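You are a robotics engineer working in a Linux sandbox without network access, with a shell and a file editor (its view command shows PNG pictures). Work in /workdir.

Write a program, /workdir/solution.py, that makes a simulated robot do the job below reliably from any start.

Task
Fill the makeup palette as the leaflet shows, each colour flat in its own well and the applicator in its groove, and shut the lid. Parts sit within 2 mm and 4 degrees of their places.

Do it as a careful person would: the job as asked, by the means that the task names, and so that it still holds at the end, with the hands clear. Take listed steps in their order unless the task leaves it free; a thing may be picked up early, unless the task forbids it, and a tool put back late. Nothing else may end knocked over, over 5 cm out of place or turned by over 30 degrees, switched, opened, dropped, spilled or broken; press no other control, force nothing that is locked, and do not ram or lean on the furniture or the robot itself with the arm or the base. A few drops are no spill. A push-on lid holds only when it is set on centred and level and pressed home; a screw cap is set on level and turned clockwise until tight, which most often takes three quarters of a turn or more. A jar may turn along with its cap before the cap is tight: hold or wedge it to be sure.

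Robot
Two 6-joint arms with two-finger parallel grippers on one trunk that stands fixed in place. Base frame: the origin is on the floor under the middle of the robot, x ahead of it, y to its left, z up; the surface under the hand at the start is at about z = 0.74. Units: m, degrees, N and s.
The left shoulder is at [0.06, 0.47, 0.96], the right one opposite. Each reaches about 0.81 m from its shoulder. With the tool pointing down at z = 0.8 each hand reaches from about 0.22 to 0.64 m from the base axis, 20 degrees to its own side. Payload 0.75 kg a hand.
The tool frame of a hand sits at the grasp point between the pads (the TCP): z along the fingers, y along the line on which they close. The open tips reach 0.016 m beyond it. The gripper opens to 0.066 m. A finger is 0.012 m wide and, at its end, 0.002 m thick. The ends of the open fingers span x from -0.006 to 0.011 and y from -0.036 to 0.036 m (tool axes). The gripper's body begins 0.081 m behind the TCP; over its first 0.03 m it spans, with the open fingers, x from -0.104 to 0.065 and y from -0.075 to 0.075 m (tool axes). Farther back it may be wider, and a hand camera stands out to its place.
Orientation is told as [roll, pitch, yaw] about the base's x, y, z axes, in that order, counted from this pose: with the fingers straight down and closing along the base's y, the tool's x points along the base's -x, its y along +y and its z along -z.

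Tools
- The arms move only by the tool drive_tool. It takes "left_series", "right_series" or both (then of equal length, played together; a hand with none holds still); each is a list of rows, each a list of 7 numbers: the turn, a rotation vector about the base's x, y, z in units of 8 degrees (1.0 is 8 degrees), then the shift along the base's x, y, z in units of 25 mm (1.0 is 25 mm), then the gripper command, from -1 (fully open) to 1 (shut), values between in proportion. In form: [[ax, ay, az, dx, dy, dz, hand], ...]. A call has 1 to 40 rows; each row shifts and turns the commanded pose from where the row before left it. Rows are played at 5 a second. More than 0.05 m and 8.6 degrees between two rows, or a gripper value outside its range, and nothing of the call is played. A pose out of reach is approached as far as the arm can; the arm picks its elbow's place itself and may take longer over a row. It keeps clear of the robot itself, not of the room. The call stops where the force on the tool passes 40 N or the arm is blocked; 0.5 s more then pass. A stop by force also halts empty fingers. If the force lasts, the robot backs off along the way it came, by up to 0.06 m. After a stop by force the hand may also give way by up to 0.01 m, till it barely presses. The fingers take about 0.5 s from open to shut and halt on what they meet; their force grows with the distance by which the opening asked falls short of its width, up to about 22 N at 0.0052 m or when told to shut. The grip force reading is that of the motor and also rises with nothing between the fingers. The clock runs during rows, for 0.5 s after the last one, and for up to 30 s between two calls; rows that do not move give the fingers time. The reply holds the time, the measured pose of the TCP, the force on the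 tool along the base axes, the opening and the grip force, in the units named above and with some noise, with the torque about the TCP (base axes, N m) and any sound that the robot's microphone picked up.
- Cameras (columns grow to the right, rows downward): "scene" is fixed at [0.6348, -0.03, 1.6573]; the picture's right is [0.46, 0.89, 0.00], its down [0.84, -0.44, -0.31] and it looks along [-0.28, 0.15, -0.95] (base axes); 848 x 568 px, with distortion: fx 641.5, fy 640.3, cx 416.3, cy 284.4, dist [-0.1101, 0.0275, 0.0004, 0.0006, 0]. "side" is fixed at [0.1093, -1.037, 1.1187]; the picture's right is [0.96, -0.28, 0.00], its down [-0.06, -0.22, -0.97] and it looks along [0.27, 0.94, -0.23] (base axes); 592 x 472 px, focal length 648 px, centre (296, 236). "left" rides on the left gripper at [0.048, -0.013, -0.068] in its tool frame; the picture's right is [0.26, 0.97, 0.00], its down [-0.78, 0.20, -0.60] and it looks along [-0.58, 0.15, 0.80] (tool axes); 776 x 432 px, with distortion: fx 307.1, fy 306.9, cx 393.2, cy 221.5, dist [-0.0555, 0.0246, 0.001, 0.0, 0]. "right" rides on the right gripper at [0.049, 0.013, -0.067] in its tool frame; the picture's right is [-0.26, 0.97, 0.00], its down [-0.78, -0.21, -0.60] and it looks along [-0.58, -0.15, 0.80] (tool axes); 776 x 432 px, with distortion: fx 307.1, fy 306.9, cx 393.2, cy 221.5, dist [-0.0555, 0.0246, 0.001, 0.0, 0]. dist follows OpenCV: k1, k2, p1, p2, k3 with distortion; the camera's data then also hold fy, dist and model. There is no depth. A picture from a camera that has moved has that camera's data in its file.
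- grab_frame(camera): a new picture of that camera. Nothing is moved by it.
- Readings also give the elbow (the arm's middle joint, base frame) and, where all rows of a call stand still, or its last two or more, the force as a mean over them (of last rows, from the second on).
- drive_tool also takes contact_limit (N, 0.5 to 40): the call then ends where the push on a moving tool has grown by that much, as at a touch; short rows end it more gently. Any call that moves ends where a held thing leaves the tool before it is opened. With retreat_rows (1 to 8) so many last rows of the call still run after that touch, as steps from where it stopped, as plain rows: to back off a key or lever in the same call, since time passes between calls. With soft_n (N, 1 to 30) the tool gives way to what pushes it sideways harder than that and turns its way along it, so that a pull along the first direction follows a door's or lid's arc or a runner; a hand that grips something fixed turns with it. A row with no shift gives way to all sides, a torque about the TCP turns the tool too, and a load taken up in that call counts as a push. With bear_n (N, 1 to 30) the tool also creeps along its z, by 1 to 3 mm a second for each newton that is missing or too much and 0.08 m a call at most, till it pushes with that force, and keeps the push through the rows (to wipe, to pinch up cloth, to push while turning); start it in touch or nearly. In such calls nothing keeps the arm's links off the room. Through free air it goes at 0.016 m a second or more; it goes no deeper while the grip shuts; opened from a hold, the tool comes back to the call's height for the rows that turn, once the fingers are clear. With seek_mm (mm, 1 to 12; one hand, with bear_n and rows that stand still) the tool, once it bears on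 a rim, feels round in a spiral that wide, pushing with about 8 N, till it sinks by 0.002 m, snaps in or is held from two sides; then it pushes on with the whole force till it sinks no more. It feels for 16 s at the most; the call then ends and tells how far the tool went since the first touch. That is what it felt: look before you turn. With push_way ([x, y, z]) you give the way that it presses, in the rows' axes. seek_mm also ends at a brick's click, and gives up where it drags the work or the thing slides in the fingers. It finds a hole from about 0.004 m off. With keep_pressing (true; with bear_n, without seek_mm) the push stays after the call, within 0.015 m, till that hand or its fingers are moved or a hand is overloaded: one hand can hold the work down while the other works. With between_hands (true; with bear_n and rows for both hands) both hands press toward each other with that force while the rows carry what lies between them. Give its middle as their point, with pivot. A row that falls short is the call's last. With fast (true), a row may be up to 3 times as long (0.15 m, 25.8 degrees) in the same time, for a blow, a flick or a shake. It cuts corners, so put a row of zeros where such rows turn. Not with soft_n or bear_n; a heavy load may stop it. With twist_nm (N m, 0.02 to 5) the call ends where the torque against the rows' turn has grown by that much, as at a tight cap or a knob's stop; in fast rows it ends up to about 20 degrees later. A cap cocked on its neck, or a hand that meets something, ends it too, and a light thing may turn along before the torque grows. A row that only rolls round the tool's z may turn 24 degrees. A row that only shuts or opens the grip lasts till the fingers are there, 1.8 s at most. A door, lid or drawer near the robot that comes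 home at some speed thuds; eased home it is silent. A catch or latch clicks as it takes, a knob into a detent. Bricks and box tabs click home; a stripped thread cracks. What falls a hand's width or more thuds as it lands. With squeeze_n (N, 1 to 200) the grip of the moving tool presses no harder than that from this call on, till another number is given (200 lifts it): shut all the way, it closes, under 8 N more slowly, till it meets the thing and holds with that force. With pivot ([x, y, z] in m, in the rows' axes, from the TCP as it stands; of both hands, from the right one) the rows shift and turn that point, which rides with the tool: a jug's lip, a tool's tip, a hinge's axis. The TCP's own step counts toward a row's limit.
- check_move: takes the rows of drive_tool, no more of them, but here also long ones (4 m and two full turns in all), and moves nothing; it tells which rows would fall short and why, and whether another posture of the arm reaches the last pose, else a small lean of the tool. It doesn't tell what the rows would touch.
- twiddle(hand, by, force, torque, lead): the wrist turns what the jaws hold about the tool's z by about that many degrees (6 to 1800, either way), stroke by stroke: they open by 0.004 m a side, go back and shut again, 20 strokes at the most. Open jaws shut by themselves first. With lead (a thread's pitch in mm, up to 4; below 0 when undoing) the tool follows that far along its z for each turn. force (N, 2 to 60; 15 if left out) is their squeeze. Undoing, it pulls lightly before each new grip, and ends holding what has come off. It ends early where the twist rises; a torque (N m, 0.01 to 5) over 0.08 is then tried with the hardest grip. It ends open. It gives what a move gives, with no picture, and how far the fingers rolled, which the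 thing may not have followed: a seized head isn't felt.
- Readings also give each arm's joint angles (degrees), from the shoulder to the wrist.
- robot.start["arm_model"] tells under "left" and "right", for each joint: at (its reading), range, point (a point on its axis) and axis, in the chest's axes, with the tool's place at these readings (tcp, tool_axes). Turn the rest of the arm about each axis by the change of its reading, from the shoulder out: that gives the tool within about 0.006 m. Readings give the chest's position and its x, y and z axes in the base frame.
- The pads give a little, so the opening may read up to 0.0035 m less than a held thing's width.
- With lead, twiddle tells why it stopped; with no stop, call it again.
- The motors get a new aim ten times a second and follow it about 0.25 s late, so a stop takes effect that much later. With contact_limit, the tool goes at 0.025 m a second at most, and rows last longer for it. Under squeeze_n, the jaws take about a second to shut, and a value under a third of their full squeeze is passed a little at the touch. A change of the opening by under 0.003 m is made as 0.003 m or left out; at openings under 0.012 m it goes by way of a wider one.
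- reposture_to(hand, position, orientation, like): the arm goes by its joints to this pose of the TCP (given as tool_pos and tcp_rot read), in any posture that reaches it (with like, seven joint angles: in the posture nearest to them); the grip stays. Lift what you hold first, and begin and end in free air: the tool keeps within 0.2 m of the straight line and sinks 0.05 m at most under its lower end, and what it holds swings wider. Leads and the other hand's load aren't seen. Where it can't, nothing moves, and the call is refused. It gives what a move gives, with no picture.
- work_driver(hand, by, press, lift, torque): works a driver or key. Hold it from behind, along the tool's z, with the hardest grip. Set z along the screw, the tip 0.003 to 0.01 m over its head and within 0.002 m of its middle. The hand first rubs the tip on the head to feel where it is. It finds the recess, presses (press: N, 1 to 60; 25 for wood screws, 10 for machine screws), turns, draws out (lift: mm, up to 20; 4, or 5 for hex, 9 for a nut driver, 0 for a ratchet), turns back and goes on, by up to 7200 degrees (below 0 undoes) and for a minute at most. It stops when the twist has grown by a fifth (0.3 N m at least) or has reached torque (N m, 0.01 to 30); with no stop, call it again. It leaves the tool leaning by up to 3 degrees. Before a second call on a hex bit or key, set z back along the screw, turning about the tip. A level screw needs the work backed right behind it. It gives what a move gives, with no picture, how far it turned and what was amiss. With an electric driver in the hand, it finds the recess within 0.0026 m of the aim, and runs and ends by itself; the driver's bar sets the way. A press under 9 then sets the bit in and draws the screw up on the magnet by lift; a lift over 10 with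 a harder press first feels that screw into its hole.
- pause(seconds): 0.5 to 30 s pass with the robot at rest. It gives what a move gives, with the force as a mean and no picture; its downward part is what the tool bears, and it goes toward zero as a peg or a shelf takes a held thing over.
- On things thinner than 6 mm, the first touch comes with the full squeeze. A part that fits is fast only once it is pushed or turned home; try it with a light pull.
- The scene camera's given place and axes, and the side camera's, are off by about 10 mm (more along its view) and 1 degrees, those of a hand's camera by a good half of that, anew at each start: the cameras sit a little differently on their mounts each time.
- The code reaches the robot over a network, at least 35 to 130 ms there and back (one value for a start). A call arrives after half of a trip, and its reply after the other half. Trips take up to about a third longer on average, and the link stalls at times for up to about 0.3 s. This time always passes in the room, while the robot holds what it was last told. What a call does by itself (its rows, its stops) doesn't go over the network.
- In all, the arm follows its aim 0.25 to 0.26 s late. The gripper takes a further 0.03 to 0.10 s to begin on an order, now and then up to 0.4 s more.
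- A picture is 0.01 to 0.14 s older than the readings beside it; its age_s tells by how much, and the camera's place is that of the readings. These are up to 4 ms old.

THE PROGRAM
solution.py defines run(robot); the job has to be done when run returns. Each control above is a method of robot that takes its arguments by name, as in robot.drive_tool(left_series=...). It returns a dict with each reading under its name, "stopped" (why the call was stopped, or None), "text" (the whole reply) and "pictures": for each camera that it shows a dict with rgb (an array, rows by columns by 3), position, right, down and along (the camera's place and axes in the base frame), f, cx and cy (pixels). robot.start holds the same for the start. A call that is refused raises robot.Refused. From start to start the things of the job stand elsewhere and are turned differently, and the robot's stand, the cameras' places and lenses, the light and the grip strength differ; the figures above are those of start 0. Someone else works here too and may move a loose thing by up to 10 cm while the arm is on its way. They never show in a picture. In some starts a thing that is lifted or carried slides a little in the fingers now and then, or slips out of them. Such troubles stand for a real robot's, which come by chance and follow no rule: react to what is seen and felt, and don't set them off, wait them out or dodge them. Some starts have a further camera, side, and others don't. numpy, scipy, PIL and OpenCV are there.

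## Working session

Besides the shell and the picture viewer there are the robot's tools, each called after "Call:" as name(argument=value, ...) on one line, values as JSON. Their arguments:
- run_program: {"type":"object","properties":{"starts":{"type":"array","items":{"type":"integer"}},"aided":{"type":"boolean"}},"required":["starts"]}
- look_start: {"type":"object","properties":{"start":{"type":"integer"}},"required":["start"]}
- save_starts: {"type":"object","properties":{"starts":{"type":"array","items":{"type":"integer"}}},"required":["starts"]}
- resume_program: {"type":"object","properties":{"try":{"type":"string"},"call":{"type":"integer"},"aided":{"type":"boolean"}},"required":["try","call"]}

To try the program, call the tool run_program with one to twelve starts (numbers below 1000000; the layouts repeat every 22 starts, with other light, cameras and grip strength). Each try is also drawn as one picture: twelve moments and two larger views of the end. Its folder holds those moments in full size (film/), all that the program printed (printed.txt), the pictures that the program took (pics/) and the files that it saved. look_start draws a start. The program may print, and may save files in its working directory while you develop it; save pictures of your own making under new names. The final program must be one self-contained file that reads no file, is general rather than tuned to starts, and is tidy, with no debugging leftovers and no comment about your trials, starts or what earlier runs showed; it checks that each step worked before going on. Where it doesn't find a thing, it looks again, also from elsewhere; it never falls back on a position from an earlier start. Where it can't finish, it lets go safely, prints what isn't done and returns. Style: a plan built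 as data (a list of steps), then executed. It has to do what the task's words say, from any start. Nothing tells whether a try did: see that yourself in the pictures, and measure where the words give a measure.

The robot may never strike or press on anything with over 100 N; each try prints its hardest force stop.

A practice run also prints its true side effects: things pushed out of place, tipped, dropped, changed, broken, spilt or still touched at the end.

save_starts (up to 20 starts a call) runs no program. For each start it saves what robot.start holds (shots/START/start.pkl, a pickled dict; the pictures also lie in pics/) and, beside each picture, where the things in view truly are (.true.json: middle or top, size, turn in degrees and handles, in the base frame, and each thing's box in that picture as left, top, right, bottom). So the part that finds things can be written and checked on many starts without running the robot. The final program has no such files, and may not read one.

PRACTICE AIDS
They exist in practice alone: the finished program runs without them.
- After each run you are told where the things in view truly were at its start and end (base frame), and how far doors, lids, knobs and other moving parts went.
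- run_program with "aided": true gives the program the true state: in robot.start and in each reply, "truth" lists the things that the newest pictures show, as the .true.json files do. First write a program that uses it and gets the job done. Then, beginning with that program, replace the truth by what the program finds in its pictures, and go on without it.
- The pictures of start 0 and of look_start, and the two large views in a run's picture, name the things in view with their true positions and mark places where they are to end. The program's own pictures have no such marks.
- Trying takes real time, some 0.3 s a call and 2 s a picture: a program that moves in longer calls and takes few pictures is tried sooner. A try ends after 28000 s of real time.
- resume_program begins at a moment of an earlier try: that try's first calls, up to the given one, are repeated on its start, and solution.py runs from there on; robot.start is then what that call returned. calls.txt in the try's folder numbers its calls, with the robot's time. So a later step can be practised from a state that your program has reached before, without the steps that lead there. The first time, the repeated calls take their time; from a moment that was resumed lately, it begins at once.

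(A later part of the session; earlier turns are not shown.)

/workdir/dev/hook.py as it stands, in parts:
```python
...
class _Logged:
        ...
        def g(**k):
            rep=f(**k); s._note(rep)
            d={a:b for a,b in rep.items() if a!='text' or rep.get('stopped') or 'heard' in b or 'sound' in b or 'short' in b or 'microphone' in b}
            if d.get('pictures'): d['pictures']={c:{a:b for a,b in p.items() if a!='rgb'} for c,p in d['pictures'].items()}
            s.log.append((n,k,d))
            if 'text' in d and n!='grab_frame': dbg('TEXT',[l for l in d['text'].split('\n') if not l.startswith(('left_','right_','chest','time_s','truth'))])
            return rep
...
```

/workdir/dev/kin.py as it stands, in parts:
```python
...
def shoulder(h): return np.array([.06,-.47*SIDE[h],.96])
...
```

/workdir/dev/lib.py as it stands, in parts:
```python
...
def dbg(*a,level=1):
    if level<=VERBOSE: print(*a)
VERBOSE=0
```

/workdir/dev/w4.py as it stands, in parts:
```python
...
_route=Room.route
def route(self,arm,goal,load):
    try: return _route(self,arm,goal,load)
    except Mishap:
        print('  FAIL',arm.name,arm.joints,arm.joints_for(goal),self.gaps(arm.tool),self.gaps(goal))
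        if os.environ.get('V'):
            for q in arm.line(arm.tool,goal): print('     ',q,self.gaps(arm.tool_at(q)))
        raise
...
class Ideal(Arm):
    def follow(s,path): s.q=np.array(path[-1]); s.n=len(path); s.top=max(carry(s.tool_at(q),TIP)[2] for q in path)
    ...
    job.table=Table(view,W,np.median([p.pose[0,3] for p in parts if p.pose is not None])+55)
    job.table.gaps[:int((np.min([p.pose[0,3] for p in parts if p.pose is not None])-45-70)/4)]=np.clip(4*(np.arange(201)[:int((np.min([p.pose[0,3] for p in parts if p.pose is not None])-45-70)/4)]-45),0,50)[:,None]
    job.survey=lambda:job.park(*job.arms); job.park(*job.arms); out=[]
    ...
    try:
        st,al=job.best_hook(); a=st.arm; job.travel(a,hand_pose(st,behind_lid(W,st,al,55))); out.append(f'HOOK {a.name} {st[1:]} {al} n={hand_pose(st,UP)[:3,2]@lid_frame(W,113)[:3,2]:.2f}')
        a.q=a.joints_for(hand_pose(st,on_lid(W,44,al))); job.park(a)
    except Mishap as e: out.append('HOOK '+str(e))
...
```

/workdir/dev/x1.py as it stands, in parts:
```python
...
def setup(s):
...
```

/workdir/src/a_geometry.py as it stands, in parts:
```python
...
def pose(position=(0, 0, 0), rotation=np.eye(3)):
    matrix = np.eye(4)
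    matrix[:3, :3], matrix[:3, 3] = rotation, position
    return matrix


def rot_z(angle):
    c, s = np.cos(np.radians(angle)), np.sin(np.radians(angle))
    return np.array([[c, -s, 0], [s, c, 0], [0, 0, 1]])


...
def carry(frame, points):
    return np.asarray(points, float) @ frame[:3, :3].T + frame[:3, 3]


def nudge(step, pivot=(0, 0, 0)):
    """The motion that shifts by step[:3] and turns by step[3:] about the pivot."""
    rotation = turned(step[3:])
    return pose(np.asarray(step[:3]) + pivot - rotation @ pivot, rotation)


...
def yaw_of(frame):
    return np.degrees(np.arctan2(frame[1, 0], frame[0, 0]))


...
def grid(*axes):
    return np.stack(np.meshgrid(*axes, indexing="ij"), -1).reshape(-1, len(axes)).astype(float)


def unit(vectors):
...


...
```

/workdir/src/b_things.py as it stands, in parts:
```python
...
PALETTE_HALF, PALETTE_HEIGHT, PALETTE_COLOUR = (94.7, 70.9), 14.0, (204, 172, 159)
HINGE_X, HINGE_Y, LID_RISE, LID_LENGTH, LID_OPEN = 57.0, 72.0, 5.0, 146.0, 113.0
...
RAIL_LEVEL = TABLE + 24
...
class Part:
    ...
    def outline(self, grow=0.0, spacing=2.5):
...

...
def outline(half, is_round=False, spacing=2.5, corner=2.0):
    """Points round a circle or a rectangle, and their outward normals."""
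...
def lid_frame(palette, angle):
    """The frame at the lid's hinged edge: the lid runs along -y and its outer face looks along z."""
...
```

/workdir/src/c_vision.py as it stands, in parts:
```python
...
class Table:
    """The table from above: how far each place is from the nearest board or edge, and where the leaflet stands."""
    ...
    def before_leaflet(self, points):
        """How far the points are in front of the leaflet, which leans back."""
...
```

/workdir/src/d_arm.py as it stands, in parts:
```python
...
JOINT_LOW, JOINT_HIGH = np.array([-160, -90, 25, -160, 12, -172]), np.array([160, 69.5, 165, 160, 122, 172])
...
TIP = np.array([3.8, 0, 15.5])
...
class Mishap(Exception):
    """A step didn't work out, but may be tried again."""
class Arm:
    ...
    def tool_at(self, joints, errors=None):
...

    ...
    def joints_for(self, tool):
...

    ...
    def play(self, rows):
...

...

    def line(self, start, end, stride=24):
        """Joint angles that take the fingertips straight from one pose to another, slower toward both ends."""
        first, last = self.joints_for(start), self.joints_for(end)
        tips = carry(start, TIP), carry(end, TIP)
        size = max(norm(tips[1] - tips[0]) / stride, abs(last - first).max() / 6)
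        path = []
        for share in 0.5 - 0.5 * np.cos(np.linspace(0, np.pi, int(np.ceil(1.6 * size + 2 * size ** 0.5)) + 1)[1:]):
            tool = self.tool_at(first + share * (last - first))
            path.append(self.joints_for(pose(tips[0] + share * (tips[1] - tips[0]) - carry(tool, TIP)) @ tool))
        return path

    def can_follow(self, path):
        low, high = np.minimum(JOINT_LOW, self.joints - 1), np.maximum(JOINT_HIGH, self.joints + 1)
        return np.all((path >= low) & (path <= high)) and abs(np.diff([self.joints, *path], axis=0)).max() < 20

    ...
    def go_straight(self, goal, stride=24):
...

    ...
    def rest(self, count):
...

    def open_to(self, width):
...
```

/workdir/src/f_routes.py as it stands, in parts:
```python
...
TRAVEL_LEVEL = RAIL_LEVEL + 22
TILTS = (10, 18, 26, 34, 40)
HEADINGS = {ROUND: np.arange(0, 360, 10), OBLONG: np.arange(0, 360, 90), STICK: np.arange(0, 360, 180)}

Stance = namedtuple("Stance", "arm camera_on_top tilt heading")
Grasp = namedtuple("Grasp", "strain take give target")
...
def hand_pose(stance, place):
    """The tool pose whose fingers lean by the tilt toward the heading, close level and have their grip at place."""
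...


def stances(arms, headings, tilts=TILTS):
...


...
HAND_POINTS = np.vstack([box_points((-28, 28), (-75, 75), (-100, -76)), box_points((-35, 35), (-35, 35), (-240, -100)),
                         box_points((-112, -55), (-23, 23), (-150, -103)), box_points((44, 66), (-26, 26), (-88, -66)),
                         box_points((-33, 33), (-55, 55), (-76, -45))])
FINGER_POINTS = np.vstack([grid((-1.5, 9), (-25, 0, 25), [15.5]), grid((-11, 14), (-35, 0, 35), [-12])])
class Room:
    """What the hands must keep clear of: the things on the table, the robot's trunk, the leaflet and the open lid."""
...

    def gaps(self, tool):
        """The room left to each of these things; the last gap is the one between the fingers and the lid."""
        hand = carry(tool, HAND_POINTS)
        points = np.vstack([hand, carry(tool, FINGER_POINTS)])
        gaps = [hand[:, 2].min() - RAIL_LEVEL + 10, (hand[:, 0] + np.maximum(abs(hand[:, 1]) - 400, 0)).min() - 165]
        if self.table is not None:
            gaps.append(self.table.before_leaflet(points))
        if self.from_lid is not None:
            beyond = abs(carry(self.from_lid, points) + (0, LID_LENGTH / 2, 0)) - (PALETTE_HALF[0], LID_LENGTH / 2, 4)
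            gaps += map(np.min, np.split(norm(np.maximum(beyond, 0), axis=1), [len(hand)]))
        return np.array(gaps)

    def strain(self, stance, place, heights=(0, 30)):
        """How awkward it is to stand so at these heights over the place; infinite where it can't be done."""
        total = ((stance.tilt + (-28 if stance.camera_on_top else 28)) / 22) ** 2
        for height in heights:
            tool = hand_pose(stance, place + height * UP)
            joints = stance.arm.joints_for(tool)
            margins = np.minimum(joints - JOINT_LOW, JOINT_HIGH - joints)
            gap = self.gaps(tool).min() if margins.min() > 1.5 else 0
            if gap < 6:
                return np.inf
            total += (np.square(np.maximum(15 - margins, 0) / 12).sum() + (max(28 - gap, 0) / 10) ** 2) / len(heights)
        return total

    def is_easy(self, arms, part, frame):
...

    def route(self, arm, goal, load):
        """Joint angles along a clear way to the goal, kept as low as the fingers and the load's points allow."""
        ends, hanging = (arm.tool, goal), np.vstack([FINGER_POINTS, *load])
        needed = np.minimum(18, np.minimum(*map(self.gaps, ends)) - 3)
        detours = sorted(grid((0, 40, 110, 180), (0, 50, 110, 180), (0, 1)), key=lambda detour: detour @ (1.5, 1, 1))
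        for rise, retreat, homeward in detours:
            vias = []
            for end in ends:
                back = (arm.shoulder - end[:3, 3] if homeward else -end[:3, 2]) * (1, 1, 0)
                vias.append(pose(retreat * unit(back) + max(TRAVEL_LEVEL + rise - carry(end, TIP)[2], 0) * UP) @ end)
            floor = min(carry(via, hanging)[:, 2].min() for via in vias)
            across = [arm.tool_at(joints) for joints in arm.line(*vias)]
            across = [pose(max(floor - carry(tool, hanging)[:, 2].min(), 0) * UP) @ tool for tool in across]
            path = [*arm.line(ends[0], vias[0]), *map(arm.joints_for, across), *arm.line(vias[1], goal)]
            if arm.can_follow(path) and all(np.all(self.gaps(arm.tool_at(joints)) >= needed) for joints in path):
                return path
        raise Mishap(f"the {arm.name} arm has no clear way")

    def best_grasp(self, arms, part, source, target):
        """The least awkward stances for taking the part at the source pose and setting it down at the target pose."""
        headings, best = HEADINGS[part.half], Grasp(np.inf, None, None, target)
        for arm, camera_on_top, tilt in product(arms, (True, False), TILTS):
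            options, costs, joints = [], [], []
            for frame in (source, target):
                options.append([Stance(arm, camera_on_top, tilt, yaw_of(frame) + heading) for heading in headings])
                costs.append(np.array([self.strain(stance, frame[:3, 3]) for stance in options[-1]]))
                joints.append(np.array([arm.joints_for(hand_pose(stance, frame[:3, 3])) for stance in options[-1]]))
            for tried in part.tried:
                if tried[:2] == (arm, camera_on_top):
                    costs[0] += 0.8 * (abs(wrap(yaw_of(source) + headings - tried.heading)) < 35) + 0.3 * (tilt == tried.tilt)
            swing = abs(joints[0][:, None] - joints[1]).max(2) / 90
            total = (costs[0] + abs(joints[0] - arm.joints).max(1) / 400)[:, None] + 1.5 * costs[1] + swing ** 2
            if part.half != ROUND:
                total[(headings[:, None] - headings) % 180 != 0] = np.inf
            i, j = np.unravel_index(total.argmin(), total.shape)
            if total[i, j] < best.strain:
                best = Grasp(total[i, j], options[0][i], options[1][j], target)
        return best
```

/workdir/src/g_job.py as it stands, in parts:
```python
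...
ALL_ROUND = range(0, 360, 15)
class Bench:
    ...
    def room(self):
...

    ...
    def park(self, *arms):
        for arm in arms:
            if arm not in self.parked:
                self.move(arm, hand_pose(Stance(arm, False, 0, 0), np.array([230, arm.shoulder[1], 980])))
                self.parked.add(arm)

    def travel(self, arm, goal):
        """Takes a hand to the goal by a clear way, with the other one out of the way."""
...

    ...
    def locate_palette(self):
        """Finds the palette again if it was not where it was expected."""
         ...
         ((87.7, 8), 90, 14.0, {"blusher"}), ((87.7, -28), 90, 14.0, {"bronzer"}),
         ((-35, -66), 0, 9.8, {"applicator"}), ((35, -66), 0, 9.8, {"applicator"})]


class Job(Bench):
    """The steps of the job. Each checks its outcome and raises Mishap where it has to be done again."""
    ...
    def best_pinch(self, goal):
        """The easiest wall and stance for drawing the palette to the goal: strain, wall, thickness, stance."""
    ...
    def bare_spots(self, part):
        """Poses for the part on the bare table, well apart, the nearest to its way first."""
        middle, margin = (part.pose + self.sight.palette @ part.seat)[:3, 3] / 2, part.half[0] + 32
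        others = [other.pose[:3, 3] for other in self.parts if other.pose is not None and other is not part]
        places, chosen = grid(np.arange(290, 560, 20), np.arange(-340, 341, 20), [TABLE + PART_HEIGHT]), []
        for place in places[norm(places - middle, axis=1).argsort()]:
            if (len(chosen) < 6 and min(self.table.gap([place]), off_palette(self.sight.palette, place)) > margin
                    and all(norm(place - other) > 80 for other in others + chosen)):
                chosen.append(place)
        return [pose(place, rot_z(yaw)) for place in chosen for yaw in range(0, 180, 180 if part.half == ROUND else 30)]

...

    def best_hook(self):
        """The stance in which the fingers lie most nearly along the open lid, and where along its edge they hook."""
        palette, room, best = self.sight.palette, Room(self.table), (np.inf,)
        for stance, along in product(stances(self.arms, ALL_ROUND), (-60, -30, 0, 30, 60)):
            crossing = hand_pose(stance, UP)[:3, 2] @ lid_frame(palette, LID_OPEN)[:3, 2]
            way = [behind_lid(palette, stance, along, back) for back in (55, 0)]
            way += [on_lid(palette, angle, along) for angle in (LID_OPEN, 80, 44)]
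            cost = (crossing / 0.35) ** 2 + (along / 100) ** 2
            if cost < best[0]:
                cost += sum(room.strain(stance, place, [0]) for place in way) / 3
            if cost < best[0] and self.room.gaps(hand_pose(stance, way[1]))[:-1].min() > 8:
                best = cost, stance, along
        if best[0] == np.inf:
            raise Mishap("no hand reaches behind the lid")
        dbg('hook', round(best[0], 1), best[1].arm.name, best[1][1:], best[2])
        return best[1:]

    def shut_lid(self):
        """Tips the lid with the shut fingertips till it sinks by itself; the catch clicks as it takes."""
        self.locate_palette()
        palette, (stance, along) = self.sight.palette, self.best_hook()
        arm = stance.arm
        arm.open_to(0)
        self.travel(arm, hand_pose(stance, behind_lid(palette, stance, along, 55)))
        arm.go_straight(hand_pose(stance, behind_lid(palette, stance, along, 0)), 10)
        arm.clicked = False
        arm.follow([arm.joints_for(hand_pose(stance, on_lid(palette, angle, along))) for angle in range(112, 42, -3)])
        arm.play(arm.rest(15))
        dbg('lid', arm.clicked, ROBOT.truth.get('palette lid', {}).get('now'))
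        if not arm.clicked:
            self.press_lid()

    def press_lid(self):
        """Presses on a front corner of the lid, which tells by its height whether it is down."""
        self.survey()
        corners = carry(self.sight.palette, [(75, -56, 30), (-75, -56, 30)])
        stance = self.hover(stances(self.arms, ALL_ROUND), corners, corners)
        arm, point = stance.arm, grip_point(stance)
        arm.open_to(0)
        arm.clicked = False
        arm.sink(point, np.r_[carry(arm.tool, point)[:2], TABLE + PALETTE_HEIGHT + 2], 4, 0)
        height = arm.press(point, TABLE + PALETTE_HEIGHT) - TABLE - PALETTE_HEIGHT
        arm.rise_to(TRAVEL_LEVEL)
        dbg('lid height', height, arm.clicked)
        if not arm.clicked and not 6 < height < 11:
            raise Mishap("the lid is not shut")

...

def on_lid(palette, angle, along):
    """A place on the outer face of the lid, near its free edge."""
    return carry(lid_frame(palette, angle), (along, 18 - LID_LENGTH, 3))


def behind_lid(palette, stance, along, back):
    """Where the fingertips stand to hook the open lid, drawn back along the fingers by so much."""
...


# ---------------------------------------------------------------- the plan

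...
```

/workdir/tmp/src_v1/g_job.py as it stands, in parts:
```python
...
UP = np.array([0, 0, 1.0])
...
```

View /workdir/tmp/m.png

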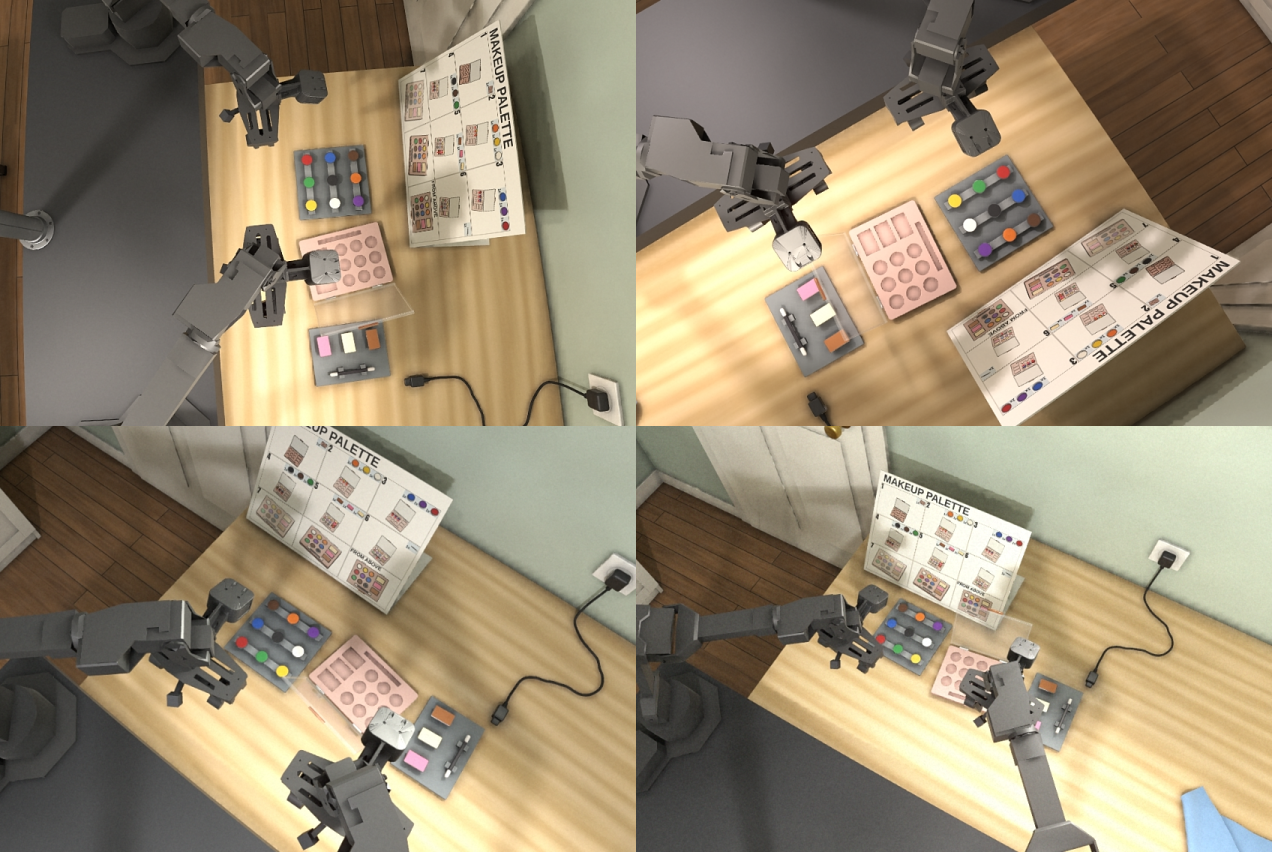

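```bash
cd /workdir; python3 - <<'E'
import re
p='src/f_routes.py'; s=open(p).read()
a=s.index('    def gaps(self, tool):'); b=s.index('    def strain(')
s=s[:a]+'''    def gaps(self, tool):
        """The room from the hand to the table's things, the trunk, the leaflet and the lid, and from the fingers to the lid."""
        hand, gaps = carry(tool, HAND_POINTS), np.full(5, np.inf)
        points = np.vstack([hand, carry(tool, FINGER_POINTS)])
        gaps[0] = hand[:, 2].min() - RAIL_LEVEL + 10
        gaps[1] = (hand[:, 0] + np.maximum(abs(hand[:, 1]) - 400, 0)).min() - TRUNK_FRONT
        if self.table is not None:
            gaps[2] = self.table.before_leaflet(points)
        if self.from_lid is not None:
            beyond = abs(carry(self.from_lid, points) + (0, LID_LENGTH / 2, 0)) - (PALETTE_HALF[0], LID_LENGTH / 2, 4)
            gaps[3:] = [part.min() for part in np.split(norm(np.maximum(beyond, 0), axis=1), [len(hand)])]
        return gaps

'''+s[b:]
s=s.replace('''TILTS = (10, 18, 26, 34, 40)''','''TRUNK_FRONT = 165.0
TILTS = (10, 18, 26, 34, 40)''')
s=s.replace('''    def strain(self, stance, place, heights=(0, 30)):
        """How awkward it is to stand so at these heights over the place; infinite where it can't be done."""
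        total = ((stance.tilt + (-28 if stance.camera_on_top else 28)) / 22) ** 2
        for height in heights:
            tool = hand_pose(stance, place + height * UP)
            joints = stance.arm.joints_for(tool)
            margins = np.minimum(joints - JOINT_LOW, JOINT_HIGH - joints)
            gap = self.gaps(tool).min() if margins.min() > 1.5 else 0
            if gap < 6:
                return np.inf
            total += (np.square(np.maximum(15 - margins, 0) / 12).sum() + (max(28 - gap, 0) / 10) ** 2) / len(heights)
        return total
''','''    def tightness(self, stance, place):
        """How near the hand comes to its joints' limits and to things; infinite where it can't stand so."""
        tool = hand_pose(stance, place)
        joints = stance.arm.joints_for(tool)
        margins = np.minimum(joints - JOINT_LOW, JOINT_HIGH - joints)
        gap = self.gaps(tool).min() if margins.min() > 1.5 else 0
        return np.inf if gap < 6 else np.square(np.maximum(15 - margins, 0) / 12).sum() + (max(28 - gap, 0) / 10) ** 2

    def strain(self, stance, place, heights=(0, 30)):
        """How awkward it is to work at these heights over the place. A camera that looks steeply down sees best."""
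        slant = stance.tilt + (-28 if stance.camera_on_top else 28)
        return (slant / 22) ** 2 + np.mean([self.tightness(stance, place + height * UP) for height in heights])
''')
a=s.index('    def route('); b=s.index('    def best_grasp(')
s=s[:a]+'''    def route(self, arm, goal, load):
        """Joint angles along a clear way to the goal, kept as low as the fingers and the load's points allow."""
        ends, hanging = (arm.tool, goal), np.vstack([FINGER_POINTS, *load])
        needed = np.minimum((18, 0, 18, 18, 18), np.minimum(*map(self.gaps, ends)) - 3)
        for rise, retreat, homeward, bulge in DETOURS:
            vias = []
            for end in ends:
                back = (arm.shoulder - end[:3, 3] if homeward else -end[:3, 2]) * (1, 1, 0)
                vias.append(pose(retreat * unit(back) + max(TRAVEL_LEVEL + rise - carry(end, TIP)[2], 0) * UP) @ end)
            floor = min(carry(via, hanging)[:, 2].min() for via in vias)
            across = map(arm.tool_at, arm.line(*vias, bulge=bulge))
            across = [pose(max(floor - carry(tool, hanging)[:, 2].min(), 0) * UP) @ tool for tool in across]
            path = [*arm.line(ends[0], vias[0]), *map(arm.joints_for, across), *arm.line(vias[1], goal)]
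            if arm.can_follow(path) and all(np.all(self.gaps(arm.tool_at(joints)) >= needed) for joints in path):
                return path
        raise Mishap(f"the {arm.name} arm has no clear way")

'''+s[b:]
s=s.replace('''Stance = namedtuple(''','''# How far a route rises and draws back at its ends, whether toward the shoulder, and how far it bulges ahead.
DETOURS = sorted(grid((0, 40, 110, 180), (0, 50, 110, 180), (0, 1), (0, -50, 50, -100, 100, -160)),
                 key=lambda detour: abs(detour) @ (4, 1, 1, 0.7))

Stance = namedtuple(''')
open(p,'w').write(s)

p='src/d_arm.py'; s=open(p).read()
a=s.index('    def line('); b=s.index('    def can_follow(')
s=s[:a]+'''    def line(self, start, end, stride=24, bulge=0.0):
        """Joint angles that take the fingertips from one pose to another, slower toward both ends.

        Their way is straight, but for a bulge along the base's x."""
        first, last = self.joints_for(start), self.joints_for(end)
        tips = carry(start, TIP), carry(end, TIP)
        size = max(np.hypot(norm(tips[1] - tips[0]), 2.5 * bulge) / stride, abs(last - first).max() / 6)
        path = []
        for share in 0.5 - 0.5 * np.cos(np.linspace(0, np.pi, int(np.ceil(1.6 * size + 2 * size ** 0.5)) + 1)[1:]):
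            tool = self.tool_at(first + share * (last - first))
            tip = tips[0] + share * (tips[1] - tips[0]) + (bulge * np.sin(np.pi * share), 0, 0)
            path.append(self.joints_for(pose(tip - carry(tool, TIP)) @ tool))
        return path

'''+s[b:]
open(p,'w').write(s)

p='src/g_job.py'; s=open(p).read()
s=s.replace("np.array([230, arm.shoulder[1], 980])","np.array([250, arm.shoulder[1], 980])")
s=s.replace("if (len(chosen) < 6 and","if (len(chosen) < 12 and")
s=s.replace("product(stances(self.arms, ALL_ROUND), (-60, -30, 0, 30, 60))","product(stances(self.arms, ALL_ROUND, range(10, 81, 10)), range(-70, 71, 35))")
s=s.replace("cost += sum(room.strain(stance, place, [0]) for place in way) / 3","cost += sum(room.tightness(stance, place) for place in way) / 3")
open(p,'w').write(s)
E
(python3 dev/w4.py 0 1 2 3 4 5 6 7 8 9 10 > tmp/a.txt 2>&1 &  python3 dev/w4.py 11 12 13 14 15 16 17 18 19 20 21 > tmp/b.txt 2>&1; wait); cut -c1-330 tmp/a.txt tmp/b.txt
```

```text
0 -46,-59 -30,-74 -26,-20 -46,60 -30,74 -26,20 | l0 l0 l0 l0 l0 l0 l0 l0 l0 r0 r0 r0 r7 HOOK right (False, 70, 90) 70 n=0.12 7
1 -50,-63 -29,-74 -27,-21 -46,58 -25,130 -27,18 | r0 r0 (l0 410,40) r0 l0 l0 (l0 370,-40) r0 l0 l0 l0 r0 r0 r0 r5 HOOK left (False, 70, 300) -70 n=0.46 26
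2 -46,-59 -25,-69 -27,-18 -46,61 -30,74 -27,21 | l0 l0 l0 l0 l0 l0 l0 l0 l0 r0 r0 r0 r8 HOOK right (False, 70, 90) 70 n=0.03 7
3 -46,-59 -30,-74 -26,-20 -46,60 -25,70 -26,19 | l0 r0 (l0 390,20) r0 l0 l0 l0 l0 l0 l0 r0 r0 r0 r6 HOOK right (False, 80, 75) 70 n=0.23 16
4 -46,-61 -27,-12 -27,-22 -46,58 -25,128 -27,17 | r0 r0 r1 r0 r0 r0 r0 l0 r0 highlighter:no hand can bring the highlighter to its well r50 r110 r0 HOOK right (True, 30, 60) 0 n=-0.02 13
5 -46,-59 -29,-74 -26,-20 -46,59 -25,69 -26,20 | l0 l0 l0 l0 l0 l0 l0 l0 l0 r0 r0 r0 r7 HOOK left (False, 80, 300) -70 n=0.59 7
6 -51,-63 -29,-74 -27,-22 -46,60 -26,67 -27,17 | r0 r0 (l0 350,0) r0 l0 l0 l0 l0 l0 l0 r0 r0 r0 r0 HOOK right (False, 70, 90) 70 n=0.03 15
7 -51,-63 -30,-74 -27,-22 -46,58 -25,131 -27,17 | r0 r0 (l0 390,0) r0 l0 l0 l0 l0 l0 l0 r0 r0 r0 r7 HOOK right (False, 80, 75) 70 n=0.19 16
8 -46,-60 -25,-70 -27,-18 -46,61 -30,74 -27,21 | l0 l0 l0 l0 l0 l0 l0 l0 l0 r0 r0 r0 r6 HOOK right (False, 80, 75) 70 n=0.19 6
9 -46,-61 -30,-74 -27,-21 -46,60 -25,69 -27,18 | l0 l0 l0 l0 l0 l0 l0 l0 l0 r0 r0 r0 r6 HOOK right (False, 80, 75) 70 n=0.35 7
10 -47,-62 -27,-12 -27,-21 -46,61 -26,72 -26,20 | r1 l0 l0 l0 l0 l0 l0 l0 l0 highlighter:no hand can bring the highlighter to its well r121 r120 r180 HOOK right (True, 30, 120) 0 n=-0.04 30
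11 -46,-60 -25,-69 -26,-19 -46,61 -25,71 -26,20 | l0 l0 l0 l0 l0 l0 l0 l0 l0 r0 r0 r0 r6 HOOK right (False, 80, 75) 70 n=0.21 7
12 -46,-60 -25,-71 -26,-20 -46,59 -30,74 -27,21 | l0 l0 l0 l0 l0 l0 l0 l0 l0 r0 r0 r0 r6 HOOK left (False, 60, 270) -70 n=0.18 7
13 -46,-59 -30,-74 -26,-20 -46,61 -25,71 -26,20 | l0 l0 l0 l0 l0 l0 l0 l0 l0 r0 r0 r0 r7 HOOK right (False, 80, 75) 70 n=0.21 7
14 -46,-59 -25,-71 -26,-20 -46,60 -25,70 -26,20 | l0 l0 l0 l0 l0 l0 l0 l0 l0 r0 r0 r0 r6 HOOK right (False, 80, 75) 70 n=0.24 7
15 -46,-59 -26,-67 -30,-16 -51,56 -25,70 31,17 | there is no better place for the palette (l0 310,-120) r0 (l0 310,140) r180 (l0 310,140) r180 (l0 310,140) r0 (l0 310,160) r110 (l0 310,140) r180 (l0 330,140) r180 (l110 310,-60) r0 l0 highlighter:there is no better place for the palette blusher:there is no better place for the pa
16 -51,-63 -31,-74 -27,-22 -46,59 -26,67 -27,17 | r0 r0 (l0 350,40) r0 l0 l0 l0 l0 l0 l0 r0 r0 r0 r1 HOOK left (False, 80, 330) -70 n=0.88 15
17 -51,-63 -31,-74 -27,-22 -46,61 -25,70 -26,19 | r0 r0 l0 l0 l0 l0 l0 l0 l0 r0 r0 r0 r0 HOOK right (False, 40, 90) 0 n=0.16 7
18 -51,-63 -30,-74 -27,-21 -47,57 -85,131 -27,17 | r0 r0 r0 r0 r0 (l0 350,-20) r0 r0 l0 r0 r0 r0 r0 r1 HOOK right (False, 80, 90) 70 n=0.10 17
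19 -46,-59 -25,-70 -26,-20 -46,60 -30,74 -26,20 | l0 l0 l0 l0 l0 l0 l0 l0 l0 r0 r0 r0 r35 HOOK left (False, 70, 285) -70 n=0.28 7
20 -49,-63 -31,-74 -28,-22 -46,58 -25,131 -27,17 | r0 r0 (l0 370,-40) r0 l0 l0 (l0 370,-40) r0 l0 l0 l0 r0 r0 r0 r1 HOOK right (False, 70, 90) 70 n=0.12 25
21 -50,-63 -31,-74 -26,-20 -46,59 -25,71 -26,20 | l0 l0 l0 l0 l0 l0 l0 l0 l0 r0 r0 r0 r6 HOOK right (False, 80, 90) 70 n=0.00 7
```

```bash
cd /workdir; python3 - <<'E'
p='src/g_job.py'; s=open(p).read()
a=s.index('    def best_hook('); b=s.index('    def press_lid(')
s=s[:a]+'''    def best_hook(self):
        """The easiest stance for hooking the open lid, and where along its edge; fingers that lie along it are best."""
        palette, room, best = self.sight.palette, Room(self.table), (np.inf,)
        for stance, along in product(stances(self.arms, ALL_ROUND, range(10, 81, 10)), range(-70, 71, 35)):
            crossing = hand_pose(stance, UP)[:3, 2] @ lid_frame(palette, LID_OPEN)[:3, 2]
            cost = (crossing / 0.45) ** 2 + (along / 70) ** 2 + (stance.tilt / 70) ** 2
            if cost < best[0]:
                way = hook_way(palette, stance, along, (LID_OPEN, 80, LID_FALLS))
                cost += sum(room.tightness(stance, place) for place in way) / 3
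            if cost < best[0] and self.room.gaps(hand_pose(stance, way[1]))[:-1].min() > 8:
                best = cost, stance, along
        if best[0] == np.inf:
            raise Mishap("no hand reaches behind the lid")
        dbg('hook', round(best[0], 1), best[1].arm.name, best[1][1:], best[2])
        return best[1:]

    def shut_lid(self):
        """Tips the lid with the shut fingertips till it sinks by itself; the catch clicks as it takes."""
        self.locate_palette()
        stance, along = self.best_hook()
        arm, way = stance.arm, hook_way(self.sight.palette, stance, along, np.arange(LID_OPEN, LID_FALLS, -3))
        ready, behind, *arc = (hand_pose(stance, place) for place in way)
        arm.open_to(0)
        self.travel(arm, ready)
        arm.go_straight(behind, 10)
        arm.clicked = False
        arm.follow(list(map(arm.joints_for, arc)))
        arm.play(arm.rest(15))
        dbg('lid', arm.clicked, ROBOT.truth.get('palette lid', {}).get('now'))
        if not arm.clicked:
            self.press_lid()

'''+s[b:]
a=s.index('def on_lid('); b=s.index('# ---------------------------------------------------------------- the plan')
s=s[:a]+'''def hook_way(palette, stance, along, angles):
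    """The fingertips' places: clear of the open lid, behind it, and then with the fingers on it at each angle."""
    fingers, way = hand_pose(stance, UP)[:3, 2], []
    for angle in angles:
        lid = lid_frame(palette, angle)
        x, y, z = fingers @ lid[:3, :3]
        overlap = min(HOOK_DEPTH / max(y, 0.01), (PALETTE_HALF[0] + along * np.sign(x)) / max(abs(x), 0.01))
        way.append(carry(lid, (along, HOOK_DEPTH - LID_LENGTH, 4 + (max(z, 0) + 0.3) * overlap)))
        if len(way) == 1:
            behind = way[0] + 10 * lid[:3, 2]
            way = [behind - (overlap + 25) * fingers, behind, way[0]]
    return way


'''+s[b:]
s=s.replace('''         ((-35, -66), 0, 9.8, {"applicator"}), ((35, -66), 0, 9.8, {"applicator"})]
''','''         ((-35, -66), 0, 9.8, {"applicator"}), ((35, -66), 0, 9.8, {"applicator"})]
HOOK_DEPTH, LID_FALLS = 16.0, 40.0
''')
open(p,'w').write(s)
s=open('dev/w4.py').read()
s=s.replace("job.travel(a,hand_pose(st,behind_lid(W,st,al,55)))","way=hook_way(W,st,al,(113,40)); job.travel(a,hand_pose(st,way[0]))").replace("on_lid(W,44,al)","way[-1]")
open('dev/w4.py','w').write(s)
E
cat > dev/w5.py <<'E'
exec(open('/workdir/dev/x1.py').read().split("if __name__")[0])
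def mk(s):
    arms,parts,W,view,found,tr=setup(s); job=Job(arms[0].robot)
    for p,q in zip(job.parts,parts): p.pose=q.pose
    job.sight.palette=W; job.sight.palette_is_sure=True
    job.table=Table(view,W,np.median([p.pose[0,3] for p in parts if p.pose is not None])+55)
    n=int((np.min([p.pose[0,3] for p in parts if p.pose is not None])-45-70)/4)
    job.table.gaps[:n]=np.clip(4*(np.arange(201)[:n]-45),0,50)[:,None]
    job.survey=lambda:None
    return job,W
if __name__=='__main__':
  for s in range(22):
    job,W=mk(s); VERBOSE=1; print(s,W[:2,3],end=' '); st,al=job.best_hook(); way=hook_way(W,st,al,(113,80,40))
    print('    n=%.2f'%(hand_pose(st,UP)[:3,2]@lid_frame(W,113)[:3,2]),way[1],job.room.gaps(hand_pose(st,way[1])),st.arm.joints_for(hand_pose(st,way[1])).round())
E
python3 dev/w5.py
```

```text
0 [456.    -6.97] hook 2.1 right (False, 60, 90) 70
    n=0.18 [607.68 -79.62 860.88] [ 97.48 367.68  41.35  26.11   0.  ] [ 21.  63.  41.  63.  66. -92.]
1 [510.02 -95.28] hook 3.5 left (False, 70, 300) -70
    n=0.46 [658.78  -3.68 857.85] [ 77.32 338.82  28.83  18.83   1.51] [ 31.  65.  43.  81.  27. -91.]
scene palette 0.83 None
2 [454.01   9.24] hook 1.7 right (True, 50, 90) 70
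    n=0.17 [595.55 -78.66 861.61] [ 98.37 355.55 209.22  26.76   0.  ] [23. 59. 43. 51. 65. 95.]
3 [505.01 -54.83] hook 2.3 right (True, 50, 75) 70
    n=0.37 [ 656.97 -138.39  858.44] [  95.2   392.05 1340.16   19.33    1.97] [ 17.  59.  44.  50.  57. 101.]
scene palette 0.9 None
4 [ 477.69 -125.02] hook 0.1 right (True, 20, 105) 0
    n=0.05 [ 500.45 -268.74  864.02] [ 155.76  264.17 1472.5    41.42    3.83] [16. 30. 84. 22. 67. 82.]
scene palette 0.76 None
5 [485.01 -50.83] hook 4.5 left (False, 70, 300) -70
    n=0.63 [658.22   4.29 854.58] [ 74.05 338.26  20.41  11.49   0.  ] [ 30.  64.  46.  84.  28. -95.]
scene palette 0.85 None
6 [463.01 -98.76] hook 1.0 right (True, 30, 75) 0
    n=0.40 [ 615.59 -117.49  860.54] [ 142.68  357.03 1381.63   11.06    1.01] [ 25.  57.  38.  25.  67. 124.]
scene palette 0.95 None
7 [501.01 -91.76] hook 2.0 right (True, 40, 75) 70
    n=0.38 [ 646.59 -180.16  859.88] [ 124.99  384.48 1353.02   21.24    2.03] [ 16.  54.  47.  39.  61. 107.]
scene palette 1.0 None
8 [503.01  41.24] hook 2.7 right (False, 70, 75) 70
    n=0.25 [647.16 -46.98 860.5 ] [  79.96  379.86 1344.34   25.27    0.  ] [ 23.  65.  43.  79.  49. -96.]
scene palette 0.87 None
9 [490.  -46.1] hook 2.8 right (True, 60, 75) 70
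    n=0.44 [ 654.21 -107.6   857.55] [  66.24  387.31 1339.26   17.03    0.49] [18. 60. 48. 65. 53. 90.]
scene palette 1.0 None
10 [453.17 -34.01] hook 0.1 right (True, 20, 90) 0
    n=0.05 [ 440.49 -178.96  864.03] [ 155.76  200.49 1544.69   41.69    4.21] [ 30.  24.  95.  22.  53. 108.]
scene palette 0.79 None
11 [509.01  -4.79] hook 2.5 right (True, 60, 75) 70
    n=0.32 [657.6  -90.79 859.25] [  67.93  390.71 1336.38   21.67    1.92] [20. 63. 42. 63. 53. 94.]
scene palette 0.94 None
12 [461.    32.97] hook 2.3 left (True, 30, 300) -35
    n=0.56 [618.71  70.72 858.57] [140.72 344.14  64.45   8.89   3.25] [ 31.  61.  31.  16.  62. 147.]
scene palette 1.0 None
13 [490.01 -37.79] hook 2.1 right (True, 40, 75) 70
    n=0.39 [ 637.43 -123.67  859.75] [124.85 375.32  56.44  20.86   2.56] [ 21.  58.  41.  36.  60. 114.]
14 [511.    -8.86] hook 2.7 right (True, 60, 75) 70
    n=0.35 [663.34 -89.68 858.89] [  67.58  396.45 1330.53   20.69    1.74] [20. 65. 37. 62. 54. 97.]
scene palette 0.93 None
15 [537.96   6.62] hook 0.2 left (False, 30, 315) 0
    n=-0.04 [395.73  34.26 864.29] [150.23  99.18 333.44  27.66   0.  ] [54. 27. 92. -9. 31. 15.]
16 [ 447.  -111.9] hook 4.9 left (True, 60, 300) -70
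    n=0.63 [619.82 -50.86 853.89] [ 62.58 305.25  48.47   8.06   0.  ] [ 38.  65.  38.  48.  26. 124.]
17 [437.06 -99.52] hook 0.4 right (True, 30, 90) 0
    n=0.23 [ 582.1  -135.68  862.34] [ 144.48  342.1  1399.25   11.4     0.  ] [ 24.  52.  47.  29.  70. 106.]
scene palette 1.0 None
18 [ 444.   -162.07] hook 2.9 right (False, 80, 75) 70
    n=0.33 [ 601.91 -226.6   859.76] [ 62.89 334.14  24.65  25.56   1.35] [   5.   50.   83.   96.   69. -132.]
scene palette 0.99 None
19 [497.01  44.83] hook 3.3 left (True, 30, 300) -70
    n=0.53 [647.76 128.28 858.96] [141.1  373.18  15.56  19.98   5.15] [ 25.  60.  33.  19.  63. 140.]
scene palette 0.86 None
20 [ 486.   -110.97] hook 2.0 right (True, 30, 60) 35
    n=0.56 [ 643.71 -148.72  858.57] [140.72 369.14  67.59   8.89   3.25] [ 23.  55.  43.  20.  59. 137.]
scene palette 1.0 None
21 [441.   -37.86] hook 1.7 right (True, 30, 90) 70
    n=0.31 [ 587.05 -118.24  861.57] [143.71 347.05  83.88  26.05   0.  ] [ 25.  56.  40.  28.  73. 109.]
```

```bash
cd /workdir; cat > dev/w6.py <<'E'
exec(open('/workdir/dev/w5.py').read().split("if __name__=='__main__':\n  for s in range")[0].replace("if __name__","if 0 and __name__"))
for s in (4,10):
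    job,W=mk(s); p=job.parts[9]; room=job.room
    for q in job.parts[:9]: q.pose=None; q.seated=q.seat
    print(s,p.pose[:3,3],yaw_of(p.pose),(W@p.seat)[:3,3],yaw_of(W))
    for T in (p.pose,W@p.seat):
        r=sorted((room.strain(st,T[:3,3]),st.arm.name,*st[1:]) for st in stances(job.arms,yaw_of(T)+HEADINGS[p.half]))[:8]
        print('  ',[(round(a,1),b,c,d,round(e)) for a,b,c,d,e in r if a<99])
    for sp in job.bare_spots(p)[::6]: print('    ',sp[:2,3],[ (round(min(room.best_grasp(job.arms,p,p.pose,sp@pose(rotation=rot_z(y))).strain,99),1),round(min(99,room.best_grasp(job.arms,p,sp@pose(rotation=rot_z(y)),W@p.seat).strain),1)) for y in range(0,180,30)])
E
python3 dev/w6.py
```

```text
Traceback (most recent call last):
  File "/workdir/dev/w6.py", line 1, in <module>
    exec(open('/workdir/dev/w5.py').read().split("if __name__=='__main__':\n  for s in range")[0].replace("if __name__","if 0 and __name__"))
    ~~~~^^^^^^^^^^^^^^^^^^^^^^^^^^^^^^^^^^^^^^^^^^^^^^^^^^^^^^^^^^^^^^^^^^^^^^^^^^^^^^^^^^^^^^^^^^^^^^^^^^^^^^^^^^^^^^^^^^^^^^^^^^^^^^^^^^^^^
  File "<string>", line 1, in <module>
  File "<string>", line 24, in <module>
  File "/workdir/dev/mont.py", line 4, in mont
    h=max(i.shape[0] for i in ims); w=max(i.shape[1] for i in ims)
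ValueError: max() iterable argument is empty
```

```bash
cd /workdir; python3 - <<'E'
s=open('dev/w5.py').read()
open('dev/mk.py','w').write(s[:s.index("if __name__=='__main__':\n  for s in range")])
s=open('dev/w6.py').read().split('\n',1)[1]
open('dev/w6.py','w').write("exec(open('/workdir/dev/mk.py').read())\n"+s)
E
python3 dev/w6.py
```

```text
4 [ 464. -307.  764.] -85.0 [ 427.28 -177.56  757.  ] -171.0
   [(np.float64(0.1), 'right', True, 34, 95), (np.float64(0.3), 'right', True, 40, 95), (np.float64(0.7), 'right', True, 26, 95), (np.float64(4.6), 'right', True, 18, 95), (np.float64(5.4), 'right', False, 18, 95), (np.float64(6.0), 'right', False, 26, 95), (np.float64(7.9), 'right', False, 34, 95), (np.float64(9.6), 'right', False, 40, 95)]
   [(np.float64(0.2), 'right', True, 26, -81), (np.float64(0.2), 'right', True, 34, -81), (np.float64(0.5), 'right', True, 18, -81), (np.float64(0.5), 'right', True, 40, -81), (np.float64(1.3), 'right', True, 10, -81), (np.float64(4.6), 'right', False, 18, -81), (np.float64(6.2), 'right', False, 26, -81), (np.float64(8.1), 'right', False, 34, -81)]
     [430. 220.] [(99, 99), (99, 99), (99, 99), (99, 99), (99, 99), (99, 99)]
     [530. 220.] [(99, 99), (99, 99), (99, 99), (99, 99), (99, 99), (99, 99)]
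     [550. 300.] [(99, 99), (99, 99), (99, 99), (99, 99), (99, 99), (99, 99)]
10 [ 468. -214.  764.] -88.0 [391.56 -72.79 757.  ] 175.0
   [(np.float64(0.1), 'right', True, 34, 92), (np.float64(0.3), 'right', True, 40, 92), (np.float64(0.9), 'right', True, 26, 92), (np.float64(4.8), 'right', True, 18, 92), (np.float64(5.6), 'right', False, 18, 92), (np.float64(6.0), 'right', False, 26, 92), (np.float64(7.9), 'right', False, 34, 92), (np.float64(9.6), 'right', False, 40, 92)]
   [(np.float64(0.2), 'left', True, 34, 265), (np.float64(0.3), 'left', True, 26, 265), (np.float64(0.5), 'left', True, 40, 265), (np.float64(0.6), 'right', True, 18, 265), (np.float64(0.9), 'left', True, 18, 265), (np.float64(1.3), 'right', True, 10, 265), (np.float64(4.7), 'right', False, 18, 265), (np.float64(5.3), 'left', False, 18, 265)]
     [430. 320.] [(99, np.float64(1.0)), (99, np.float64(1.2)), (99, np.float64(2.3)), (99, np.float64(2.0)), (99, np.float64(1.6)), (99, np.float64(1.1))]
     [530. 320.] [(99, np.float64(1.5)), (99, np.float64(0.8)), (99, np.float64(1.7)), (99, np.float64(6.6)), (99, np.float64(5.0)), (99, np.float64(4.5))]
```

```bash
cd /workdir; python3 - <<'E'
s=open('dev/mk.py').read()
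s=s.replace("job.table.gaps[:n]=np.clip(4*(np.arange(201)[:n]-45),0,50)[:,None]","x=70+4.*np.arange(n); job.table.gaps[:n]=np.clip(np.minimum(x-245,70+4*n+15-x),0,200)[:,None]")
open('dev/mk.py','w').write(s)
s=open('dev/w4.py').read()
a=s.index("    job.table.gaps[:int("); b=s.index("    job.survey=lambda")
s=s[:a]+"    n=int((np.min([p.pose[0,3] for p in parts if p.pose is not None])-45-70)/4); x=70+4.*np.arange(n); job.table.gaps[:n]=np.clip(np.minimum(x-245,70+4*n+15-x),0,200)[:,None]\n"+s[b:]
open('dev/w4.py','w').write(s)
E
python3 dev/w6.py | grep -v "^   \[" | sed 's/np.float64//g'; python3 dev/w4.py 4 10 | cut -c1-400; python3 dev/x1.py 4 10 15 1
```

```text
4 [ 464. -307.  764.] -85.0 [ 427.28 -177.56  757.  ] -171.0
     [ 310. -240.] [((17.3), (0.7)), (99, (0.8)), ((1.9), (5.3)), ((1.1), (8.3)), ((1.4), (3.8)), ((18.2), (3.9))]
     [ 310. -340.] [((2.5), (1.4)), (99, (1.0)), ((1.1), (1.0)), ((0.5), (1.5)), ((0.4), 99), ((0.5), (3.0))]
     [ 310. -140.] [((0.6), (0.5)), ((0.6), (0.6)), ((0.8), (4.7)), ((0.9), (1.1)), ((1.5), (0.8)), ((9.1), (0.6))]
     [310. -40.] [((1.0), (1.1)), ((2.0), (0.6)), ((5.8), (1.7)), ((0.8), (1.4)), ((0.5), (1.5)), ((0.5), (1.3))]
     [310.  60.] [((16.3), (3.5)), ((14.9), (2.6)), ((13.7), (3.0)), ((0.7), (8.2)), ((0.6), (6.2)), ((2.4), (13.4))]
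     [310. 160.] [(99, (4.9)), (99, 99), ((6.8), 99), ((1.6), 99), (99, 99), (99, (3.1))]
     [430. 220.] [(99, 99), (99, 99), (99, 99), (99, 99), (99, 99), (99, 99)]
     [530. 220.] [(99, 99), (99, 99), (99, 99), (99, 99), (99, 99), (99, 99)]
     [310. 260.] [(99, 99), (99, 99), (99, 99), (99, 99), (99, 99), (99, 99)]
     [550. 300.] [(99, 99), (99, 99), (99, 99), (99, 99), (99, 99), (99, 99)]
10 [ 468. -214.  764.] -88.0 [391.56 -72.79 757.  ] 175.0
     [ 310. -160.] [((26.1), 99), (99, 99), ((20.0), (21.5)), ((4.5), (21.4)), (99, 99), ((27.3), (20.0))]
     [ 310. -260.] [((1.0), (2.8)), (99, (2.2)), ((1.6), (1.8)), ((0.5), (1.9)), ((0.5), (7.5)), ((0.5), (7.0))]
     [310.  40.] [((15.7), (0.9)), ((14.6), (3.5)), ((13.5), (2.3)), ((2.4), (1.3)), ((2.0), (0.9)), ((1.2), (0.7))]
     [310. 140.] [(99, (1.1)), (99, (2.3)), ((7.2), (1.7)), ((0.9), (1.3)), (99, (1.1)), (99, (1.0))]
     [310. 240.] [(99, (1.4)), (99, (2.4)), (99, (1.9)), (99, (1.5)), (99, (1.3)), (99, (1.2))]
     [430. 320.] [(99, (1.0)), (99, (1.2)), (99, (2.3)), (99, (2.0)), (99, (1.6)), (99, (1.1))]
     [530. 320.] [(99, (1.5)), (99, (0.8)), (99, (1.7)), (99, (6.6)), (99, (5.0)), (99, (4.5))]
     [310. 340.] [(99, (1.5)), (99, (2.1)), (99, (2.1)), (99, (1.8)), (99, (1.5)), (99, (1.4))]
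4 -46,-61 -27,-12 -27,-22 -46,58 -25,128 -27,17 | r0 r0 r1 r0 r0 r0 r0 l0 r0 (r0 310,-140) r0 r50 r110 r0 HOOK right (True, 20, 105) 0 n=0.05 19
10 -47,-62 -27,-12 -27,-21 -46,61 -26,72 -26,20 | r1 l0 l0 l0 l0 l0 l0 l0 l0 (r110 310,40) l0 r121 r120 r180 HOOK right (True, 20, 90) 0 n=0.05 36
```

View /workdir/tmp/m.png

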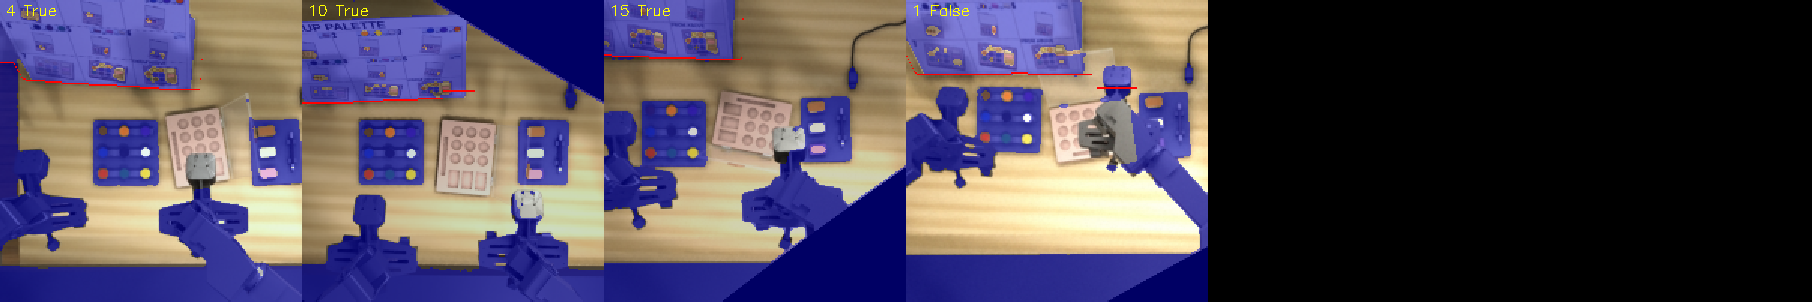

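```bash
cd /workdir; cat > dev/w7.py <<'E'
exec(open('/workdir/dev/mk.py').read())
job,W=mk(15); rim=outline(PALETTE_HALF,spacing=8)[0]
print(W[:3,3],yaw_of(W),[(p.name,p.pose[:2,3].round()) for p in job.parts if p.pose is not None])
for dyaw in (0,12,-12,24):
  for dx in (0,-40,-60,-80,-100,-120,-140):
    o=[]
    for dy in (-20,0,20):
        move=np.array([dx,dy,0,0,0,dyaw],float); way=[nudge(sh*move,W[:3,3])@W for sh in np.linspace(.2,1,5)]; g=way[-1]; room=Room(job.table,g)
        gap=min(job.table.gap(carry(f,rim)) for f in way)
        hard=[p.name[:3] for p in job.parts if not room.is_easy(job.arms,p,g@p.seat)]+['S'+p.name[:3] for p in job.parts if p.pose is not None and not room.is_easy(job.arms,p,p.pose)]
        o.append('%4.0f %-22s %4.1f'%(gap,','.join(hard),min(99,job.best_pinch(g)[0])))
    print(dyaw,dx,' | '.join(o))
E
python3 dev/w7.py
```

```text
[537.96   6.62 754.  ] 79.0 [('white', array([515., 160.])), ('yellow', array([460., 160.])), ('orange', array([570., 215.])), ('red', array([460., 270.])), ('purple', array([570., 160.])), ('blue', array([515., 270.])), ('green', array([460., 215.])), ('brown', array([570., 270.])), ('black', array([515., 215.])), ('highlighter', array([ 525., -164.])), ('blusher', array([ 470., -166.])), ('bronzer', array([ 580., -162.])), ('applicator', array([ 527., -229.]))]
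0 0    0 hig,bro,app             6.5 |   15 hig,bro,app             6.3 |    0 ora,hig,bro,app         6.2
0 -40    0 hig                     6.1 |    0 hig                     6.1 |    0                         6.1
0 -60    0 hig                     6.1 |    0                         6.1 |    0                         6.1
0 -80    0                         6.1 |    0                         6.1 |    1                         6.1
0 -100    0                         6.1 |    0                         6.1 |    0                         6.1
0 -120    0                         6.1 |    0                         6.1 |    0                         6.1
0 -140    0                         6.1 |    0                         6.1 |    0                         6.1
12 0    0 ora,hig,app             6.1 |    6 hig,app                 6.1 |   10 yel,hig,app             6.1
12 -40    0 hig,app                 6.1 |    0 app                     6.1 |    0                         6.1
12 -60    0                         6.1 |    0                         6.1 |    0                         6.1
12 -80    0                         6.1 |    0                         6.1 |    0                         6.1
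12 -100    0                         6.1 |    0                         6.1 |    0                         6.1
12 -120    0                         6.1 |    0                         6.1 |    0                         6.1
12 -140    0                         6.1 |    0                         6.1 |    0                         6.1
-12 0    0 hig,bro                14.1 |   11 hig,blu,bro            12.7 |    0 hig,blu,bro,app,Syel    7.9
-12 -40    0 hig                     6.5 |    0 hig                     6.3 |    0                         6.2
-12 -60    0 hig                     6.2 |    0                         6.1 |    0                         6.1
-12 -80    0                         6.1 |    0                         6.1 |    0                         6.1
-12 -100    0                         6.1 |    0                         6.1 |    0                         6.1
-12 -120    0                         6.1 |    0                         6.1 |    0                         6.1
-12 -140    0                         6.1 |    0                         6.1 |    0                         6.1
24 0    0 whi,yel,hig,app         6.1 |    6 whi,yel,hig,app         6.1 |    0 whi,hig                 6.1
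24 -40    0 hig                     6.1 |    0                         6.1 |    0                         6.1
24 -60    0                         6.1 |    0                         6.1 |    0                         6.1
24 -80    0                         6.2 |    0                         6.2 |    0                         6.2
24 -100    0                         6.3 |    0                         6.3 |    0                         6.3
24 -120    0                         6.4 |    0                         6.4 |    0                         6.4
24 -140    0                         6.4 |    0                         6.4 |    0                         6.4
```

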